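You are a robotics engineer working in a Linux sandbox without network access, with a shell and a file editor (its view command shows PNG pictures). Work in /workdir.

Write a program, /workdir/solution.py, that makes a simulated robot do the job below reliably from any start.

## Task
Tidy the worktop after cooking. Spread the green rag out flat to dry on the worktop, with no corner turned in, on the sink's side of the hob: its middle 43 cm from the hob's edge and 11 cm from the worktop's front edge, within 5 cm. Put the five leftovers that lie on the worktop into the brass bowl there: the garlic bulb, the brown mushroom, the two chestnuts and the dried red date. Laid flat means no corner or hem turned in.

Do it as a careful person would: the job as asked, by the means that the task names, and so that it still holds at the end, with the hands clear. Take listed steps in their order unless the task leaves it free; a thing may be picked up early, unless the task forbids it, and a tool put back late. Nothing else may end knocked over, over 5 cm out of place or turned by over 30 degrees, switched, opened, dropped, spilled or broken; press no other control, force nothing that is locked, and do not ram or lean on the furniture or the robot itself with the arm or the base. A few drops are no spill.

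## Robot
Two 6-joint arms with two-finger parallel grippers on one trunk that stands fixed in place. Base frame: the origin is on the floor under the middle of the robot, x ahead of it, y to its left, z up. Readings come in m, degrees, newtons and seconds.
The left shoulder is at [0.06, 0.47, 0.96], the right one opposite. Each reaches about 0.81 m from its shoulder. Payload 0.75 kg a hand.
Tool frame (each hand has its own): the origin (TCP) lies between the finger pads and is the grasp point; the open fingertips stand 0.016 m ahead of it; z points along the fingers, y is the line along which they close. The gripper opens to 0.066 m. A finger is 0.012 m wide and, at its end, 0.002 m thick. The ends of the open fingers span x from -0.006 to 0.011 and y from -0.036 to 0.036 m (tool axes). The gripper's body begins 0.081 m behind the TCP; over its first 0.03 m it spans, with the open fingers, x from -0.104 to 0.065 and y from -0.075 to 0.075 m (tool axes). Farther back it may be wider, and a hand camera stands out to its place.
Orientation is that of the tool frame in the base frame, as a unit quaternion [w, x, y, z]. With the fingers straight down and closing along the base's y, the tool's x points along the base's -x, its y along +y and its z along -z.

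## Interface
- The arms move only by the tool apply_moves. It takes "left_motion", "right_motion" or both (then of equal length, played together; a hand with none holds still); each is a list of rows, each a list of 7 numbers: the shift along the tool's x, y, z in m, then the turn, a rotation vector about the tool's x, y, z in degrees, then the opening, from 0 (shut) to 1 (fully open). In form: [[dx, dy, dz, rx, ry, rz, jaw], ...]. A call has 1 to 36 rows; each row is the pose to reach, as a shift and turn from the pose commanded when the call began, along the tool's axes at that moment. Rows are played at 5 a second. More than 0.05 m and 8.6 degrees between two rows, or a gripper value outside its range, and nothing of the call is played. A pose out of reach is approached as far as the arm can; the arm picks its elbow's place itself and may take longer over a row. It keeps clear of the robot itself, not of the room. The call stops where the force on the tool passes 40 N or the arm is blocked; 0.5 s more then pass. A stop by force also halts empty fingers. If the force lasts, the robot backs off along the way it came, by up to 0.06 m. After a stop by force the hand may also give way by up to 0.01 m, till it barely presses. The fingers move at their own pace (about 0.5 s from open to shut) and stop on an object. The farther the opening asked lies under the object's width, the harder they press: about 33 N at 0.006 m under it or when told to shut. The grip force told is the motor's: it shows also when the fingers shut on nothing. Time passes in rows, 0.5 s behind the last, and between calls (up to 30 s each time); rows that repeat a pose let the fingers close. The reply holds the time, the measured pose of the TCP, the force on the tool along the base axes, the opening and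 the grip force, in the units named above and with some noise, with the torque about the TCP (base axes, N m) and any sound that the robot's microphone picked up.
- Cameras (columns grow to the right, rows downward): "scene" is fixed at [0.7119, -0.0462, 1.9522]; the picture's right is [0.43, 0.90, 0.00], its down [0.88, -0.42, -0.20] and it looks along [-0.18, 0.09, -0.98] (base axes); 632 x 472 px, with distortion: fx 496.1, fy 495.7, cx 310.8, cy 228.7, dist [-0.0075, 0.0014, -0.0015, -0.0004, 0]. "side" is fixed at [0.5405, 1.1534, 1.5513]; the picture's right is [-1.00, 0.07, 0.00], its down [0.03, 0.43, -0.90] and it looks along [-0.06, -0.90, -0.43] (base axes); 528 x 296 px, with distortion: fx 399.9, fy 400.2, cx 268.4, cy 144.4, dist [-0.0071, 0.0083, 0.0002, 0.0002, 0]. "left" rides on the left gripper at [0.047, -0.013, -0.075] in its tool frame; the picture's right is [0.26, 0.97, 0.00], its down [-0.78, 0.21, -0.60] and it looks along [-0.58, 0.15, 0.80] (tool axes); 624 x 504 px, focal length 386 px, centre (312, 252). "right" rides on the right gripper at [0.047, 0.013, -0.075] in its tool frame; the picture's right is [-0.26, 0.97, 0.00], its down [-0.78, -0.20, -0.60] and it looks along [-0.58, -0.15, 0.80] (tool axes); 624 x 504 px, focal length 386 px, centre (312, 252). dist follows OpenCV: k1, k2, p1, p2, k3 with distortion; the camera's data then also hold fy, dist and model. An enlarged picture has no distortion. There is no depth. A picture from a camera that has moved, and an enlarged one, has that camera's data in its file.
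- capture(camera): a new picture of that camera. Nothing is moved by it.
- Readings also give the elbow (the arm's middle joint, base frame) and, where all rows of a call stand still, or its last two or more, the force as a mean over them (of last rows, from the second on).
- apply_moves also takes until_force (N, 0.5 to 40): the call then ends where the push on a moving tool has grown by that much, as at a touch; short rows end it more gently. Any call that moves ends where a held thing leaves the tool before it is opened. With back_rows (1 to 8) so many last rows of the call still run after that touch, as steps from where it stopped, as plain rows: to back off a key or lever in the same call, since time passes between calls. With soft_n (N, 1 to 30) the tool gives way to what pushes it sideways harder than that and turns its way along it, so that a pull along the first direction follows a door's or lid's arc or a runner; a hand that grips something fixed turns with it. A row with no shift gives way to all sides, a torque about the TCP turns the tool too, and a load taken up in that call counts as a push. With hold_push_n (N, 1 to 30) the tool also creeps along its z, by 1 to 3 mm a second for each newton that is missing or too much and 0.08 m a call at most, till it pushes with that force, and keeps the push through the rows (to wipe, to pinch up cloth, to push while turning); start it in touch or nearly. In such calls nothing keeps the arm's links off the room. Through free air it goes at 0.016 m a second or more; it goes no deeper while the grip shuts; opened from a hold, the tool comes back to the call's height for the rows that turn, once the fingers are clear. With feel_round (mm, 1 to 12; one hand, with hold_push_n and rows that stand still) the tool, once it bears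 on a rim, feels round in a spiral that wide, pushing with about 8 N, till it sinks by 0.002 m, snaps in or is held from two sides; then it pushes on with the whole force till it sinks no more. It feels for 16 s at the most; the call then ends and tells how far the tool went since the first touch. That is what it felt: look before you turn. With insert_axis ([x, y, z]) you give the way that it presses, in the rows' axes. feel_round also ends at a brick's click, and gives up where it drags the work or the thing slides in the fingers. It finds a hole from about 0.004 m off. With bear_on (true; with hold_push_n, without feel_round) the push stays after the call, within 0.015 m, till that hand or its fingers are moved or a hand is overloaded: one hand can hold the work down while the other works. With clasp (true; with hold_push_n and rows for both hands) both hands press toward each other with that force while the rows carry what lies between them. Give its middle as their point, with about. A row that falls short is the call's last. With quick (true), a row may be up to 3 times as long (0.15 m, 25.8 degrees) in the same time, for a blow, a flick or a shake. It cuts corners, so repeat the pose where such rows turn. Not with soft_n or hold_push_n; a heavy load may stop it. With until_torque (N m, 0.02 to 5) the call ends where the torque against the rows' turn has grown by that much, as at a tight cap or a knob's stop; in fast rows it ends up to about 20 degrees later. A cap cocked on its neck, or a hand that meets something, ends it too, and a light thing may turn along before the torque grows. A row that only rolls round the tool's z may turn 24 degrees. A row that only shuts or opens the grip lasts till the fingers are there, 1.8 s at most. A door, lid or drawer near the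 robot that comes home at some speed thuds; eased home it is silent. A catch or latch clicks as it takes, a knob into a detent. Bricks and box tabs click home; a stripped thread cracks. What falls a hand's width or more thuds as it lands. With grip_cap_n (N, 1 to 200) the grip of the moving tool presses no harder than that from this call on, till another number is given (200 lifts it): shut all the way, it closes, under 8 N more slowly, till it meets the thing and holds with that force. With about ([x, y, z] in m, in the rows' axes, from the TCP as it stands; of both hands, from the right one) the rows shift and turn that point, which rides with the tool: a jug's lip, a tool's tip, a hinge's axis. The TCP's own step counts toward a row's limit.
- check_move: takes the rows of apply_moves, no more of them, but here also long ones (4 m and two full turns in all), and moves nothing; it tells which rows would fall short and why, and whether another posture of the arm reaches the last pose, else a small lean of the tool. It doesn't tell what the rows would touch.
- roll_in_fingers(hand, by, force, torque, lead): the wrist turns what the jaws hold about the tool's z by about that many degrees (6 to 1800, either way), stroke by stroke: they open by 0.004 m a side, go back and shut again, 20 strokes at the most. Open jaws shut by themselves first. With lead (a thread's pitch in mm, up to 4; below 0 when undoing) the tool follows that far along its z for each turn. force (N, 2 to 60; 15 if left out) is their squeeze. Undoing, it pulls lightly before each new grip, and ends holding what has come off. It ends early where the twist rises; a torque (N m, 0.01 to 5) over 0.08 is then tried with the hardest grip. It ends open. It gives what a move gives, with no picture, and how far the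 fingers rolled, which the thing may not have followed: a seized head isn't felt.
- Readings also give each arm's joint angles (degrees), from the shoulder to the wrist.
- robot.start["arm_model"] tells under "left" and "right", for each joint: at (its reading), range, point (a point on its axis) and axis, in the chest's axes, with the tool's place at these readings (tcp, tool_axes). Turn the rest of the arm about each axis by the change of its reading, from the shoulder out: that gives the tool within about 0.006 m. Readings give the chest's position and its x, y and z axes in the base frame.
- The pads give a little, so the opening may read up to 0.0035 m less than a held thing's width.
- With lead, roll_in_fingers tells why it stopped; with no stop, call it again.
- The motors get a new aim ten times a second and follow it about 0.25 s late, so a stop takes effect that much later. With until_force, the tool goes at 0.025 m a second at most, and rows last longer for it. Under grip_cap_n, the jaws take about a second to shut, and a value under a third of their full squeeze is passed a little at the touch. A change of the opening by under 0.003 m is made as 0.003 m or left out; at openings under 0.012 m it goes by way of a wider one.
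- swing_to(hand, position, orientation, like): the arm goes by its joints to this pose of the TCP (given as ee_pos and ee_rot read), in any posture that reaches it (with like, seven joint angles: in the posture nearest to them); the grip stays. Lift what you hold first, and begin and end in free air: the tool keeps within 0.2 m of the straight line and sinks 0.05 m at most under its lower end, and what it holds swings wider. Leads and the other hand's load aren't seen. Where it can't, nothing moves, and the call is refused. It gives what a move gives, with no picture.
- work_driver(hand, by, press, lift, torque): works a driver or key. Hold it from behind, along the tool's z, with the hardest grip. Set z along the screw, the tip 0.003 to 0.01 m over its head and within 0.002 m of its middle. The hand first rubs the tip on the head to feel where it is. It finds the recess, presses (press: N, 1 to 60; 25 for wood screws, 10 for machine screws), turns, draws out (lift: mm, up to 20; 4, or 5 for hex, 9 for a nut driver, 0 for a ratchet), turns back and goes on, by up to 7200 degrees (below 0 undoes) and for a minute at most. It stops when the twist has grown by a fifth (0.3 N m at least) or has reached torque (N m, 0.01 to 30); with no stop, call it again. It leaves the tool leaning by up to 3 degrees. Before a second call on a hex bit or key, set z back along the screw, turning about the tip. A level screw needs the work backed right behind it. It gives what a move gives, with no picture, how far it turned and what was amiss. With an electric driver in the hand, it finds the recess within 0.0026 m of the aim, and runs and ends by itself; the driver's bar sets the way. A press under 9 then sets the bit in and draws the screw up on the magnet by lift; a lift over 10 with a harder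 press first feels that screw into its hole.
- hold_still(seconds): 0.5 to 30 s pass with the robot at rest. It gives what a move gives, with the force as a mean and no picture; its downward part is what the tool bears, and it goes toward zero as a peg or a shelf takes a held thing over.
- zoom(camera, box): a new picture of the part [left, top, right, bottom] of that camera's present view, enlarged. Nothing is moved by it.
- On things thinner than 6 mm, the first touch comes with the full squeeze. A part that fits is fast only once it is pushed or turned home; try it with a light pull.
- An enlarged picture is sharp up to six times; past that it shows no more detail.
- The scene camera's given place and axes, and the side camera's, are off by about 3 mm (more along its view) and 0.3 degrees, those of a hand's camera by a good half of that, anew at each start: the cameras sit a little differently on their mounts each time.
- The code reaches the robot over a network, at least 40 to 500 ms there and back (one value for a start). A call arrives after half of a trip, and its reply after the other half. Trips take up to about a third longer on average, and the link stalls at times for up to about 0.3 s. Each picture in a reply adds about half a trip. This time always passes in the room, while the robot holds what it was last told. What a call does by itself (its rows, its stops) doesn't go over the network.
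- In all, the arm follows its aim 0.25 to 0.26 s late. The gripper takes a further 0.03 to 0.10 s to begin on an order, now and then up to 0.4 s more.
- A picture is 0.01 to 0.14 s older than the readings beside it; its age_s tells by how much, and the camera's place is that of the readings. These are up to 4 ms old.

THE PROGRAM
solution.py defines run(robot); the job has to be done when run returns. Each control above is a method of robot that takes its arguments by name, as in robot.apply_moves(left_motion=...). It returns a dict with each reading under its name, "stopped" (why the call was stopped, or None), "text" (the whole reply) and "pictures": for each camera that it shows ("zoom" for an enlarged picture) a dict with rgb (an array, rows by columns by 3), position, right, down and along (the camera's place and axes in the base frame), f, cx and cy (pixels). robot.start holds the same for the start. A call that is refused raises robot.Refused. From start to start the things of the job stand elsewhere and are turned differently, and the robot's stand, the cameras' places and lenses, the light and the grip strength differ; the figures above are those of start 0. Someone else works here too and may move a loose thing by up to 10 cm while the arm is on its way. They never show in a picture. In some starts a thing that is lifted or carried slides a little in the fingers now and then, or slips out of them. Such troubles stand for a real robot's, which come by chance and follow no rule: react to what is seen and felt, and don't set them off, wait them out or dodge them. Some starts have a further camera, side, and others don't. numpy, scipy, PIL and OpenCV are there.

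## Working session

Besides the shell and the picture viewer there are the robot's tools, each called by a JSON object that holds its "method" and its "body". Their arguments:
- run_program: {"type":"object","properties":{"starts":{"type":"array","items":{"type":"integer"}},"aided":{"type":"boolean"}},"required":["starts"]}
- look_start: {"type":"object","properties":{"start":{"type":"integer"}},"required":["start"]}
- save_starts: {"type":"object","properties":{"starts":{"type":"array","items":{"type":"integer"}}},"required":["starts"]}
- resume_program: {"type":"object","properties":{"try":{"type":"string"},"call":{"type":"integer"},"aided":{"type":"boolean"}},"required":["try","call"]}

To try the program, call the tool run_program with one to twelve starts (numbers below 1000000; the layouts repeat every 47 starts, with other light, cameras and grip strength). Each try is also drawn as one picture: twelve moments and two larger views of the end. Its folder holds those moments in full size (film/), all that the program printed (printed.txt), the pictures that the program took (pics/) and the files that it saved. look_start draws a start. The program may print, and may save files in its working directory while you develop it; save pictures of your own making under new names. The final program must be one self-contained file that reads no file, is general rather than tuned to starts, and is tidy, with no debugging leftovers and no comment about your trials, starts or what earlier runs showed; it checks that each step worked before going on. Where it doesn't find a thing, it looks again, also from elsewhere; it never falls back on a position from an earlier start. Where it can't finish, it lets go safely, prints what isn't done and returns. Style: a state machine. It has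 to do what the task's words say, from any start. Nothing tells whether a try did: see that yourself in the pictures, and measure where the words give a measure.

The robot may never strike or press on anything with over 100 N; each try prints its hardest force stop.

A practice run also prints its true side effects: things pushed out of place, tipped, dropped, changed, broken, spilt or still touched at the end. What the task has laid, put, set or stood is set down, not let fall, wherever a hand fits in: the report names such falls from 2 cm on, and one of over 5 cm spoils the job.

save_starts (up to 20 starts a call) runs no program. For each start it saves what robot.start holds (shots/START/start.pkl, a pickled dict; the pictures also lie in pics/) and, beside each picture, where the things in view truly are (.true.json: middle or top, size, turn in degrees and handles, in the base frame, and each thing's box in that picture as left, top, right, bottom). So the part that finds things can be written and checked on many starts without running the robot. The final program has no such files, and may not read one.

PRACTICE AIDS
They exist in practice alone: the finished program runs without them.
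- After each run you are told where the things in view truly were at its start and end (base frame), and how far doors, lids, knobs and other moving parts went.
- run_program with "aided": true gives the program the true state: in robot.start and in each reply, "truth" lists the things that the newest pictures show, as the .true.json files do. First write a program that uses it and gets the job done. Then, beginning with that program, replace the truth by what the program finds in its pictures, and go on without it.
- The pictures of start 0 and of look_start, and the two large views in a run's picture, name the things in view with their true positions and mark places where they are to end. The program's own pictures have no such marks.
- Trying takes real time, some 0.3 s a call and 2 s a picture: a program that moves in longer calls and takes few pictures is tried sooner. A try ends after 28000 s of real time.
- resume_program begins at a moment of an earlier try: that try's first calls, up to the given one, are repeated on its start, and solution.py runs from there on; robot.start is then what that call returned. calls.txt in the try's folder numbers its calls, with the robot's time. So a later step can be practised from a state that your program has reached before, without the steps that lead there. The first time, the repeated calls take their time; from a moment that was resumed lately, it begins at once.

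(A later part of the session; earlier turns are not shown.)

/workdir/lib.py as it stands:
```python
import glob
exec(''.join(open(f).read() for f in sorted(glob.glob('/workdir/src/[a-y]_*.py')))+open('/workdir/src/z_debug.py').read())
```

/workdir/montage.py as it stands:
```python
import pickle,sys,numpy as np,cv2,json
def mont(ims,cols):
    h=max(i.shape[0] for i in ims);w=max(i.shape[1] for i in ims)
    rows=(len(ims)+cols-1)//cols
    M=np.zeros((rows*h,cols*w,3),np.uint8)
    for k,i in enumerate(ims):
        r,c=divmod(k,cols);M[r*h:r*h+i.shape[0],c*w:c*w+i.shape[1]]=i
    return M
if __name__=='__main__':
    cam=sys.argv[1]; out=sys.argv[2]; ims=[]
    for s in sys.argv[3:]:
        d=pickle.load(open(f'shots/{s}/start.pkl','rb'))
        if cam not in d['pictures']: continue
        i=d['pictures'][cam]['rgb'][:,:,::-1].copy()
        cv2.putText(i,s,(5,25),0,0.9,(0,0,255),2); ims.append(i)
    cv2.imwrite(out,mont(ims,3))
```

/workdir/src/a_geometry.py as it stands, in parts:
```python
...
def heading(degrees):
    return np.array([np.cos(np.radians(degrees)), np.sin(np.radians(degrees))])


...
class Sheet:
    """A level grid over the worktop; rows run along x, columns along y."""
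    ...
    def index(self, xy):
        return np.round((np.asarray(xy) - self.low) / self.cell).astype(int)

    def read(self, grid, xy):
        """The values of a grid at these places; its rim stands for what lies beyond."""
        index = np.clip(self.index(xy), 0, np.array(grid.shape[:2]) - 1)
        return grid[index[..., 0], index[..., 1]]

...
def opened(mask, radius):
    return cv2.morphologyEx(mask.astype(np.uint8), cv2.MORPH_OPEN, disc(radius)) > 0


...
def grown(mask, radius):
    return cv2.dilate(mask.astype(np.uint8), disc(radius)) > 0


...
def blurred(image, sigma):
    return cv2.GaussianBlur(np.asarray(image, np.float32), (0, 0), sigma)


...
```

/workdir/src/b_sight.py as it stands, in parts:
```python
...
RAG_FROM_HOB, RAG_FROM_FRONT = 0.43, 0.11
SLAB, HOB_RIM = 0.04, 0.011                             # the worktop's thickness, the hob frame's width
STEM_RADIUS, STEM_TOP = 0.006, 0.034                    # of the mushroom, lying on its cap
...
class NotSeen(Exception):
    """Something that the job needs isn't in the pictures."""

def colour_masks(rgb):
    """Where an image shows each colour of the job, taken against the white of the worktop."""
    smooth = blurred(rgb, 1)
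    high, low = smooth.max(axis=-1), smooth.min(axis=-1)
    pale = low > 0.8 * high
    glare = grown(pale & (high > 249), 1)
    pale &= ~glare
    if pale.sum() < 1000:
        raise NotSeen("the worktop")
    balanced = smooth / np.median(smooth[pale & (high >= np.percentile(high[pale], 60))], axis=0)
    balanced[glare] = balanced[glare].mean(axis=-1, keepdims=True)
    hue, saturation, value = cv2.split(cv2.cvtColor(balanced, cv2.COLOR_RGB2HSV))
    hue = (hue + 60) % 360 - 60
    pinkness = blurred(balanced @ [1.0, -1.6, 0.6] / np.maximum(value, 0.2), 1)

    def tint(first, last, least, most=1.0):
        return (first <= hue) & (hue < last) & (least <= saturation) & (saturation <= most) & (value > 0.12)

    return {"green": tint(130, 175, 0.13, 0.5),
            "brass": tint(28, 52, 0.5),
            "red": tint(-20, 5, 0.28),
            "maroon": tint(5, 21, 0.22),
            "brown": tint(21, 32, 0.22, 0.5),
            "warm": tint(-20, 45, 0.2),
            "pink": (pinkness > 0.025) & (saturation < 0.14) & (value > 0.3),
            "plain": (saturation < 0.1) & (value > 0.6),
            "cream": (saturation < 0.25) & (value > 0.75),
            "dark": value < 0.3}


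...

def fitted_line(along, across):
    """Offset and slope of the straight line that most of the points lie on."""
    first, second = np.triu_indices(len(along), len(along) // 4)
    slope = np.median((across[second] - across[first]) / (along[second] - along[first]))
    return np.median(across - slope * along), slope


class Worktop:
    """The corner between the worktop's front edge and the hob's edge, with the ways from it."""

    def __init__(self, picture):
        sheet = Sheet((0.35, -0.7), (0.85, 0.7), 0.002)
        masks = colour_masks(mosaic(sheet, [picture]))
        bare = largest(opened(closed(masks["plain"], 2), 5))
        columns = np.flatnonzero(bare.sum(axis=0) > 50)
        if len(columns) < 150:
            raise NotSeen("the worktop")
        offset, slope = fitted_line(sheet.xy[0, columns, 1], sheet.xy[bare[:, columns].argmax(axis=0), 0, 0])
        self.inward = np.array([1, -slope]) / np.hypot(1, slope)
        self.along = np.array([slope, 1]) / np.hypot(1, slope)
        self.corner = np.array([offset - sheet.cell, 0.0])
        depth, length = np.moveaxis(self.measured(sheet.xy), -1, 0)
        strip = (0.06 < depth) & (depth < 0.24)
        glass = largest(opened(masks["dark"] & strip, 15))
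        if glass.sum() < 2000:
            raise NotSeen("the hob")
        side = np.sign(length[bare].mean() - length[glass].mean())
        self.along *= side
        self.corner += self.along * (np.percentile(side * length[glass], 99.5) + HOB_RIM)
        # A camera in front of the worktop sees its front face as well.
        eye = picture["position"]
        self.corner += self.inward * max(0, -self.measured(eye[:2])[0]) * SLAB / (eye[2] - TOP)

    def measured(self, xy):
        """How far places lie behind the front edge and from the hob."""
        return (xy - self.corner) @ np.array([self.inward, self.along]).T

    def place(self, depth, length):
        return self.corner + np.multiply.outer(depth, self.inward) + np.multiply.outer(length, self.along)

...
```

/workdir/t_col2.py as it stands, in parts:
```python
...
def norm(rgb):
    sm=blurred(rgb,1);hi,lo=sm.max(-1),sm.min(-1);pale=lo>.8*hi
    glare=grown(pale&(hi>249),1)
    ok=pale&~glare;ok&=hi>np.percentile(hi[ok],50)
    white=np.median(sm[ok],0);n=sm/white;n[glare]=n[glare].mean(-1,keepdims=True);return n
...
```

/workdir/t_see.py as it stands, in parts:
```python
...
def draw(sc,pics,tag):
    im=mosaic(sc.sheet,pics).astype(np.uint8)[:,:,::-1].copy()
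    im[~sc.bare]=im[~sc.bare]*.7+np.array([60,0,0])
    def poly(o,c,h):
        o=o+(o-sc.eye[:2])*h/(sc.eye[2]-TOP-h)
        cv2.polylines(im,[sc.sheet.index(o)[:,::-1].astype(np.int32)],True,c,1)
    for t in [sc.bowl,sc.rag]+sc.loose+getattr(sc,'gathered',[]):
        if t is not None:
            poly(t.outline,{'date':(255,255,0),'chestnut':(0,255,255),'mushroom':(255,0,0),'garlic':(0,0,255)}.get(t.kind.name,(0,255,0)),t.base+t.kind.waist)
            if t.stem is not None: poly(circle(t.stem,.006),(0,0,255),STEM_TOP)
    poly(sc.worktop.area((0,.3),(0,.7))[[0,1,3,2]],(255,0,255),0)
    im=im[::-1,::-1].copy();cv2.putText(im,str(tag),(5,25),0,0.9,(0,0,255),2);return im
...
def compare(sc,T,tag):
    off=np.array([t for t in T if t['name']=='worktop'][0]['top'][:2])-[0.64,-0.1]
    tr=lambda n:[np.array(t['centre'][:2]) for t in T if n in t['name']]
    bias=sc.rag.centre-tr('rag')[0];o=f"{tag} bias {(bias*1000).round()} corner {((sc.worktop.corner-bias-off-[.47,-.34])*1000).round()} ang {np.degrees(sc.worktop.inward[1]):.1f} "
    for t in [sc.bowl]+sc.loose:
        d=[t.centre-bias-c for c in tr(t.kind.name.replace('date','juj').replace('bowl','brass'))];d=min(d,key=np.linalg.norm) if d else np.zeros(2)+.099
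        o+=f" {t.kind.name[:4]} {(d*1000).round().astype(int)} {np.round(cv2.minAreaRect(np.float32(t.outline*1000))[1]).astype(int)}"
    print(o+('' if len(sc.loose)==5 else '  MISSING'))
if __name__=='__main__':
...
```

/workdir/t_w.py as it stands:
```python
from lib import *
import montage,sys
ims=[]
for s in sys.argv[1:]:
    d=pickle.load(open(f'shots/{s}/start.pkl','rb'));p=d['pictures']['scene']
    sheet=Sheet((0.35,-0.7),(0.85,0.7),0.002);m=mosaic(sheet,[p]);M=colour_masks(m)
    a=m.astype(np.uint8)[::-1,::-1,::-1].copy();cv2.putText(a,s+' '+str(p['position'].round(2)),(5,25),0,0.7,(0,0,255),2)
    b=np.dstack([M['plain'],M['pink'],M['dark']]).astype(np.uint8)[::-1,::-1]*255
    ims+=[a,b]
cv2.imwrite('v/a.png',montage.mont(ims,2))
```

```bash
cd /workdir && python3 - <<'EOF'
s=open('src/b_sight.py').read()
a=s.index('def colour_masks');b=s.index('def fitted_line')
s=s[:a]+'''def balanced(rgb):
    """A picture's colours as shares of the worktop's white, with burnt-out channels made up."""
    smooth = blurred(rgb, 0.8)
    burnt = smooth > 0.98 * np.percentile(smooth[::2, ::2], 99.9, axis=(0, 1))
    high, low = smooth.max(axis=-1), smooth.min(axis=-1)
    pale = (low > 0.8 * high) & ~grown(burnt.any(axis=-1), 1)
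    if pale.sum() < 500:
        raise NotSeen("the worktop")
    white = np.median(smooth[pale & (high >= np.percentile(high[pale], 60))], axis=0)
    shares = smooth / white
    return np.where(burnt, shares.max(axis=-1, keepdims=True), shares)


def mosaic(sheet, pictures):
    """Balanced pictures from one place, seen from straight above; the sharpest prevails."""
    total, weights = 0.0, 1e-9
    for picture in pictures:
        view, seen, _ = sheet.view(picture, balanced(picture["rgb"]))
        weight = np.float32(picture["f"] / 500) ** 6 * seen[..., None]
        total, weights = total + weight * view, weights + weight
    return np.float32(total / weights)


def colour_masks(image):
    """Where a balanced image shows each colour of the job."""
    hue, saturation, value = cv2.split(cv2.cvtColor(image, cv2.COLOR_RGB2HSV))
    hue = (hue + 60) % 360 - 60
    pale = (saturation < 0.14) & (value > 0.35)
    # This mix of channels is blind to the speckles and to shadows, which are brownish.
    pinkness = blurred(image @ [1.0, -1.6, 0.6] / np.maximum(value, 0.2), 1)
    around = cv2.medianBlur(np.uint8(128 + np.clip(1000 * pinkness * pale, -100, 100)), 121) / 1000 - 0.128

    def tint(first, last, least, most=1.0):
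        return (first <= hue) & (hue < last) & (least <= saturation) & (saturation <= most) & (value > 0.12)

    return {"green": tint(115, 195, 0.1, 0.45) & (value > 0.45),
            "brass": tint(28, 56, 0.48),
            "red": tint(-20, 5, 0.28),
            "maroon": tint(5, 21, 0.22),
            "brown": tint(21, 32, 0.22, 0.5),
            "warm": tint(-20, 45, 0.2),
            "pink": pale & (pinkness - around > 0.022),
            "plain": pale & (value > 0.6),
            "cream": (saturation < 0.25) & (value > 0.75),
            "dark": (0 < value) & (value < 0.3)}


'''+s[b:]
a=s.index('        depth, length = np.moveaxis');b=s.index('        # A camera in front')
s=s[:a]+'''        # Seen from the bare stretch, the hob is the nearest band of dark glass.
        lengths = np.arange(-0.7, 0.7, 0.002)
        strip = self.place(np.arange(0.07, 0.2, 0.004)[:, None], lengths[None, :])
        glass = opened(sheet.read(masks["dark"], strip).mean(axis=0, keepdims=True) > 0.8, 6)[0]
        if not glass.any():
            raise NotSeen("the hob")
        middle = np.median(lengths[sheet.read(bare, strip).mean(axis=0) > 0.8])
        edge = min(lengths[glass], key=lambda length: abs(length - middle))
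        self.corner += self.along * edge
        self.along *= np.sign(middle - edge)
        self.corner += self.along * HOB_RIM
'''+s[b:]
s=s.replace('''        columns = np.flatnonzero(bare.sum(axis=0) > 50)
''','''        columns = np.flatnonzero(bare.sum(axis=0) > 100)
''')
open('src/b_sight.py','w').write(s)
s=open('t_see.py').read()
s=s.replace("im=mosaic(sc.sheet,pics).astype(np.uint8)[:,:,::-1].copy()","im=np.clip(mosaic(sc.sheet,pics)*200,0,255).astype(np.uint8)[:,:,::-1].copy()")
s=s.replace('''    print(o+('' if len(sc.loose)==5 else '  MISSING'))''','''    bad=len(sc.loose)!=5 or worst>.007 or np.abs(sc.worktop.corner-bias-off-[.476,-.346]).max()>.008 or abs(np.degrees(sc.worktop.inward[1]))>1.1 or np.abs(bias).max()>.013
    if bad or len(sys.argv)<12: print(o+('' if len(sc.loose)==5 else '  MISSING'))''').replace('''        o+=f" {t.kind''','''        worst=max(worst,np.linalg.norm(d))
        o+=f" {t.kind''').replace("    for t in [sc.bowl]+sc.loose:\n        d=","    worst=0\n    for t in [sc.bowl]+sc.loose:\n        d=")
open('t_see.py','w').write(s)
s=open('t_w.py').read().replace("a=m.astype(np.uint8)","a=np.clip(m*200,0,255).astype(np.uint8)");open('t_w.py','w').write(s)
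EOF
sed -i '/DEBUG("stem off"/d' src/b_sight.py
python3 t_see.py z; python3 t_see.py $(seq 0 51) 60 61 1000 2001 30002 400003 777777 999999 | cut -c1-200
```

```text
2 bias [ 5. -4.] corner [ 8. -9.] ang 0.5  bowl [0 0] [124 124] date [ 1 -1] [22 32] mush [ 1 -1] [51 51] ches [-1  0] [30 29] ches [-1  0] [30 30] garl [ 1 -3] [46 57]
5 bias [3. 1.] corner [ 5. -8.] ang -0.0  bowl [-2 -2] [124 124] date [-1 -2] [21 30] mush [-1 -2] [51 51] ches [ 0 -1] [29 28] ches [ 0 -1] [28 29] garl [-1 -1] [47 50]
8 bias [-7.  0.] corner [ 6. -7.] ang 0.5  bowl [2 0] [124 124] date [4 1] [31 20] mush [2 0] [51 52] ches [0 0] [28 32] ches [1 0] [27 33] garl [3 3] [45 49]
14 bias [-5. -5.] corner [ 19. -10.] ang 1.9  bowl [0 2] [124 124] date [2 2] [27 20] mush [0 1] [51 51] ches [-1  1] [29 29] ches [0 1] [27 29] garl [-2  0] [48 54]
18 bias [2. 2.] corner [ 4. -5.] ang -0.0  bowl [-1 -1] [124 124] date [-1 -1] [28 22] mush [ 0 -1] [52 52] ches [ 0 -1] [28 29] ches [ 0 -1] [28 29] garl [-1 -4] [49 49]
26 bias [ 1. -2.] corner [15. -7.] ang 1.1  bowl [0 1] [124 124] date [1 1] [30 21] mush [0 0] [52 50] ches [1 0] [27 28] ches [1 0] [26 28] garl [0 3] [45 49]
34 bias [ 7. -3.] corner [ 5. -6.] ang 0.4  bowl [ 0 -1] [124 124] date [ 1 -1] [25 25] mush [0 0] [51 53] ches [-1  0] [28 33] ches [-1  0] [29 30] garl [-2  1] [51 49]
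42 bias [-0.  1.] corner [ 0. -6.] ang -0.0  bowl [-3  0] [124 124] date [-4  0] [25 25] mush [-2  0] [51 52] ches [-2  1] [27 34] ches [-2  0] [27 33] garl [-6  0] [54 47]
0.771399736404419
0 bias [2. 6.] corner [10. -9.] ang 0.8  bowl [ 2 -1] [124 124] date [ 5 -1] [21 21] mush [ 1 -1] [48 48] ches [-1 -1] [31 24] ches [ 0 -2] [23 31] garl [-102  472] [66 44]
4 bias [1. 3.] corner [ 10. -10.] ang 1.4  bowl [0 1] [124 124] date [0 1] [29 19] mush [ 0 -1] [48 49] ches [-4  0] [30 29] ches [-4  0] [29 29] garl [-1  0] [52 51]
10 bias [5. 1.] corner [ 28. -21.] ang 3.7  bowl [ 0 -1] [124 124] date [ 4 -2] [21 21] mush [ 1 -2] [50 50] ches [-5 -1] [33 32] ches [-4 -1] [29 33] garl [ 6 -3] [47 53]
12 bias [12.  1.] corner [ 11. -14.] ang 1.3  bowl [-4 -1] [124 124] date [-4 -2] [20 29] mush [-2 -2] [50 50] ches [-3  0] [28 29] ches [-3 -1] [28 29] garl [-52 646] [66 40]
14 bias [-5. -4.] corner [ 12. -11.] ang 1.8  bowl [0 4] [124 124] date [0 1] [23 20] mush [0 0] [46 48] ches [-5  0] [27 28] ches [-5  0] [29 26] garl [-2  0] [48 55]
19 bias [-3.  3.] corner [ 11. -14.] ang 1.6  bowl [ 0 -3] [124 124] date [ 2 -3] [21 22] mush [ 0 -2] [49 50] ches [-4 -2] [29 31] ches [-4 -2] [29 29] garl [ 0 -1] [48 48]
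20 bias [-4.  0.] corner [ 4. -7.] ang -0.0  bowl [ 0 -2] [124 124] date [ 1 -2] [17 25] mush [ 0 -1] [47 48] ches [-1 -2] [29 22] ches [-2 -2] [29 21] garl [-57 691] [44 59]
26 bias [ 1. -1.] corner [15. -8.] ang 0.9  bowl [0 0] [124 124] date [1 0] [26 19] mush [ 0 -1] [48 48] ches [ 0 -1] [23 25] ches [ 0 -1] [22 23] garl [0 3] [46 51]
30 bias [-4.  1.] corner [ 19. -14.] ang 2.0  bowl [0 1] [124 124] date [1 0] [22 25] mush [0 0] [50 50] ches [-2  0] [29 29] ches [-1  0] [27 28] garl [-2 -3] [50 59]
31 NotSeen('the hob')
43 bias [-1.  4.] corner [  1. -13.] ang -0.0  bowl [-4 -3] [124 124] date [-5 -3] [21 30] mush [-2 -4] [50 50] ches [-4 -2] [29 29] ches [-5 -2] [29 29] garl [-3 -7] [51 55]
46 bias [4. 2.] corner [  5. -15.] ang 0.5  bowl [-1 -1] [124 124] date [ 1 -1] [23 22] mush [ 0 -2] [48 50] ches [-2 -1] [25 32] ches [-2 -1] [27 28] garl [ 2 -1] [46 50]
49 bias [ 9. -0.] corner [ 37. -17.] ang 3.0  bowl [-3 -3] [124 124] mush [ 171 -134] [61 42] ches [ 1 -1] [23 25] ches [ 2 -2] [20 22] garl [ 0 -6] [46 57]  MISSING
400003 bias [ 3. -0.] corner [ 28. -16.] ang 3.9  bowl [0 1] [124 124] date [4 1] [21 21] mush [0 0] [50 50] ches [-4  0] [31 29] ches [-3  0] [32 30] garl [-70 483] [36 65]
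```

```bash
cd /workdir && python3 - <<'EOF'
s=open('src/b_sight.py').read()
a=s.index('def fitted_line');b=s.index('class Worktop')
s=s[:a]+s[b:]
a=s.index('        sheet = Sheet((0.35, -0.7)');b=s.index('    def measured')
s=s[:a]+'''        sheet = Sheet((0.33, -0.7), (0.85, 0.7), 0.002)
        image = mosaic(sheet, [picture])
        self.find_front(sheet, image)
        self.find_hob(sheet, colour_masks(image))

    def find_front(self, sheet, image):
        """The straight line along which the floor gives way to something white."""
        whiteness = np.minimum(image.min(axis=-1), 1)
        rise = np.clip(np.roll(whiteness, -1, axis=0) - np.roll(whiteness, 1, axis=0), -0.25, 0.25)
        rise *= ~grown(whiteness == 0, 3)
        offsets, lengths, turns = np.arange(0.37, 0.65, 0.001), np.arange(-0.45, 0.45, 0.004), np.arange(-15, 15, 0.1)
        scores = np.array([sheet.read(rise, np.c_[offsets, 0 * offsets][:, None] + np.outer(lengths, heading(90 + turn))).mean(axis=1)
                           for turn in turns])
        turn, offset = np.unravel_index(np.argmax(blurred(scores, 1)), scores.shape)
        if scores.max() < 0.06:
            raise NotSeen("the worktop's front edge")
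        self.corner = np.array([offsets[offset], 0.0])
        self.inward, self.along = heading(turns[turn]), heading(90 + turns[turn])

    def find_hob(self, sheet, masks):
        """Seen from the bare stretch, the hob is the nearest band of dark glass."""
        lengths = np.arange(-0.7, 0.7, 0.002)
        strip = self.place(np.arange(0.07, 0.2, 0.004)[:, None], lengths[None, :])
        glass, bare = (opened(sheet.read(masks[colour], strip).mean(axis=0, keepdims=True) > 0.7, 6)[0]
                       for colour in ("dark", "plain"))
        if not (glass.any() and bare.any()):
            raise NotSeen("the hob")
        middle = np.median(lengths[bare])
        edge = min(lengths[glass], key=lambda length: abs(length - middle))
        self.corner += self.along * edge
        self.along *= np.sign(middle - edge)
        self.corner += self.along * HOB_RIM

'''+s[b:]
s=s.replace("SLAB, HOB_RIM = 0.04, 0.011                             # the worktop's thickness, the hob frame's width","HOB_RIM = 0.015                                         # width of the frame round the hob's glass")
s=s.replace('"dark": (0 < value) & (value < 0.3)}','"dark": (0 < value) & (value < 0.35)}')
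s=s.replace('"pink": pale & (pinkness - around > 0.022),','"pink": pale & (pinkness - around > 0.022) & (-40 < hue) & (hue < 50),')
open('src/b_sight.py','w').write(s)
EOF
sed -i 's/\[.476,-.346\]/[.473,-.342]/' t_see.py
python3 t_see.py z | cut -c1-70; python3 t_see.py $(seq 0 51) 60 61 1000 2001 30002 400003 777777 999999 | cut -c1-200;  python3 t_w.py 0 12 20 31 400003 49
```

```text
2 bias [ 5. -4.] corner [ 5. -1.] ang 0.2  bowl [0 0] [124 124] date [
5 bias [3. 1.] corner [ 2. -4.] ang -0.0  bowl [-1 -2] [124 124] date 
8 bias [-7.  0.] corner [ 7. -3.] ang 0.7  bowl [3 0] [124 124] date [
14 bias [-5. -5.] corner [3. 0.] ang 0.2  bowl [0 2] [124 124] date [1
18 bias [2. 2.] corner [ 2. -1.] ang 0.1  bowl [-1 -1] [124 124] date 
26 bias [ 1. -2.] corner [4. 1.] ang 0.2  bowl [0 1] [124 124] date [1
34 bias [ 8. -3.] corner [ 4. -0.] ang 0.2  bowl [ 0 -1] [124 124] dat
42 bias [-0.  1.] corner [-1. -2.] ang -0.2  bowl [-3  0] [124 124] da
1.3157844543457031
31 bias [2. 2.] corner [-1. -7.] ang -0.2  bowl [-2 -5] [124 124] date [-3 -2] [19 29] mush [ 0 -2] [43 39] ches [-2 -3] [26 21]  MISSING
43 bias [-1.  4.] corner [-1. -5.] ang -0.3  bowl [-4 -3] [124 124] date [-5 -3] [30 21] mush [-2 -4] [51 50] ches [-4 -2] [29 29] ches [-4 -3] [29 29] garl [-3 -8] [51 55]
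49 bias [ 9. -0.] corner [-9. -5.] ang -0.2  bowl [-3 -3] [124 124] date [-3 -2] [20 29] mush [ 0 -3] [51 50] ches [-4 -1] [30 29] ches [-5 -2] [29 29] garl [ 0 -6] [46 57]
```

View /workdir/v/a.png

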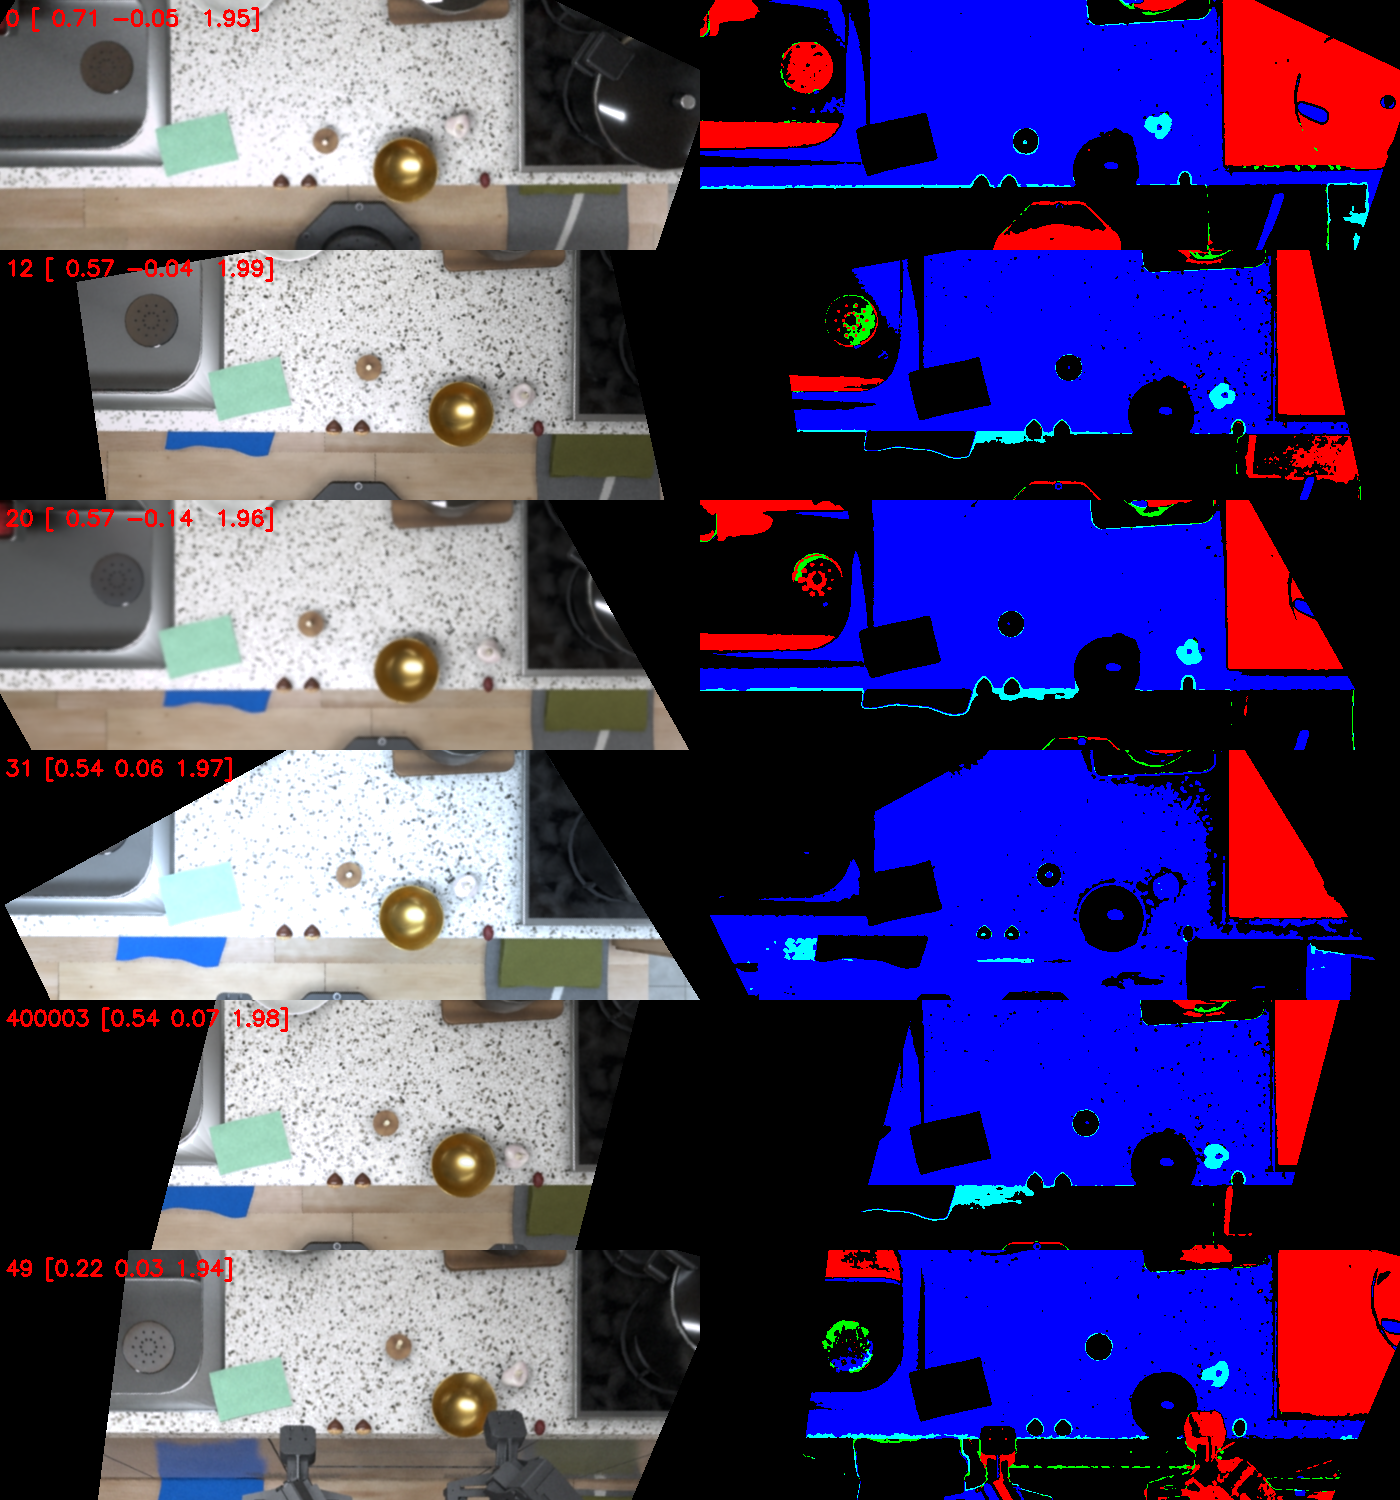

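```bash
cd /workdir && python3 - <<'EOF'
s=open('src/b_sight.py').read()
a=s.index('def balanced');b=s.index('def mosaic')
s=s[:a]+'''def balanced(picture):
    """A picture's colours as shares of the worktop's white, with burnt-out channels made up."""
    smooth = blurred(picture["rgb"], 0.8)
    limit = 0.98 * np.percentile(smooth[::2, ::2], 99.9, axis=(0, 1))
    view, seen, _ = Sheet((0.52, -0.4), (0.8, 0.4), 0.002).view(picture, smooth)
    pale = view[seen & (view.min(axis=-1) > 0.68 * view.max(axis=-1)) & np.all(view < limit, axis=-1)]
    if len(pale) < 50:
        raise NotSeen("the worktop")
    white = np.median(pale[pale[:, 1] >= np.median(pale[:, 1])], axis=0)
    shares = smooth / white
    return np.where(smooth > limit, shares.max(axis=-1, keepdims=True), shares)


'''+s[b:]
s=s.replace('balanced(picture["rgb"])','balanced(picture)').replace("axis=0), -0.25, 0.25)","axis=0), -0.5, 0.5)")
open('src/b_sight.py','w').write(s)
EOF
python3 t_see.py z | cut -c1-170; python3 t_see.py $(seq 0 51) 60 61 1000 2001 30002 400003 777777 999999 | cut -c1-200;  python3 t_see.py 31 8 1000 43 >/dev/null
```

```text
2 bias [ 5. -4.] corner [6. 1.] ang 0.2  bowl [0 0] [124 124] date [ 1 -1] [22 32] mush [ 1 -1] [51 52] ches [-1 -1] [28 33] ches [-1  0] [30 29] garl [ 1 -3] [46 57]
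5 bias [3. 1.] corner [ 1. -4.] ang -0.1  bowl [-2 -2] [124 124] date [-1 -3] [31 21] mush [-1 -2] [52 50] ches [-2 -1] [30 30] ches [-2 -1] [31 30] garl [ 0 -1] [47 48]
8 bias [-7.  1.] corner [ 8. -1.] ang 0.5  bowl [2 0] [124 124] date [4 1] [31 20] mush [2 0] [51 52] ches [1 0] [29 29] ches [ 1 -1] [29 29] garl [3 3] [45 48]
14 bias [-5. -5.] corner [4. 2.] ang 0.1  bowl [0 2] [124 124] date [1 2] [30 20] mush [0 1] [51 51] ches [-1  1] [27 32] ches [-1  1] [29 29] garl [-2  0] [48 54]
18 bias [2. 2.] corner [ 2. -1.] ang -0.0  bowl [-1 -1] [124 124] date [-1 -1] [28 22] mush [ 0 -1] [52 52] ches [-1 -1] [29 30] ches [-1 -1] [33 27] garl [-1 -3] [51 48]
26 bias [ 1. -2.] corner [4. 1.] ang 0.1  bowl [0 0] [124 124] date [1 1] [25 25] mush [0 0] [52 52] ches [-1  0] [32 28] ches [-1  0] [29 29] garl [1 3] [45 49]
34 bias [ 7. -3.] corner [ 4. -0.] ang 0.1  bowl [0 0] [124 124] date [ 1 -1] [25 25] mush [1 0] [51 53] ches [0 0] [34 26] ches [0 0] [33 26] garl [-2  1] [51 48]
42 bias [-0.  1.] corner [-1. -0.] ang -0.3  bowl [-3  0] [124 124] date [-4  0] [20 31] mush [-2  0] [51 52] ches [-2  0] [33 26] ches [-2  0] [28 29] garl [-6  0] [53 4
1.1876811981201172
31 bias [2. 1.] corner [-1. -6.] ang -0.2  bowl [-4 -1] [124 124] date [-4 -2] [19 30] mush [-2 -2] [49 47] ches [-4 -1] [28 28] ches [-4 -2] [28 28] garl [ 11 628] [23 60]
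43 bias [-1.  4.] corner [-1. -5.] ang -0.3  bowl [-4 -3] [124 124] date [-5 -3] [21 30] mush [-2 -4] [51 50] ches [-4 -2] [29 29] ches [-5 -2] [32 28] garl [-3 -7] [51 55]
```

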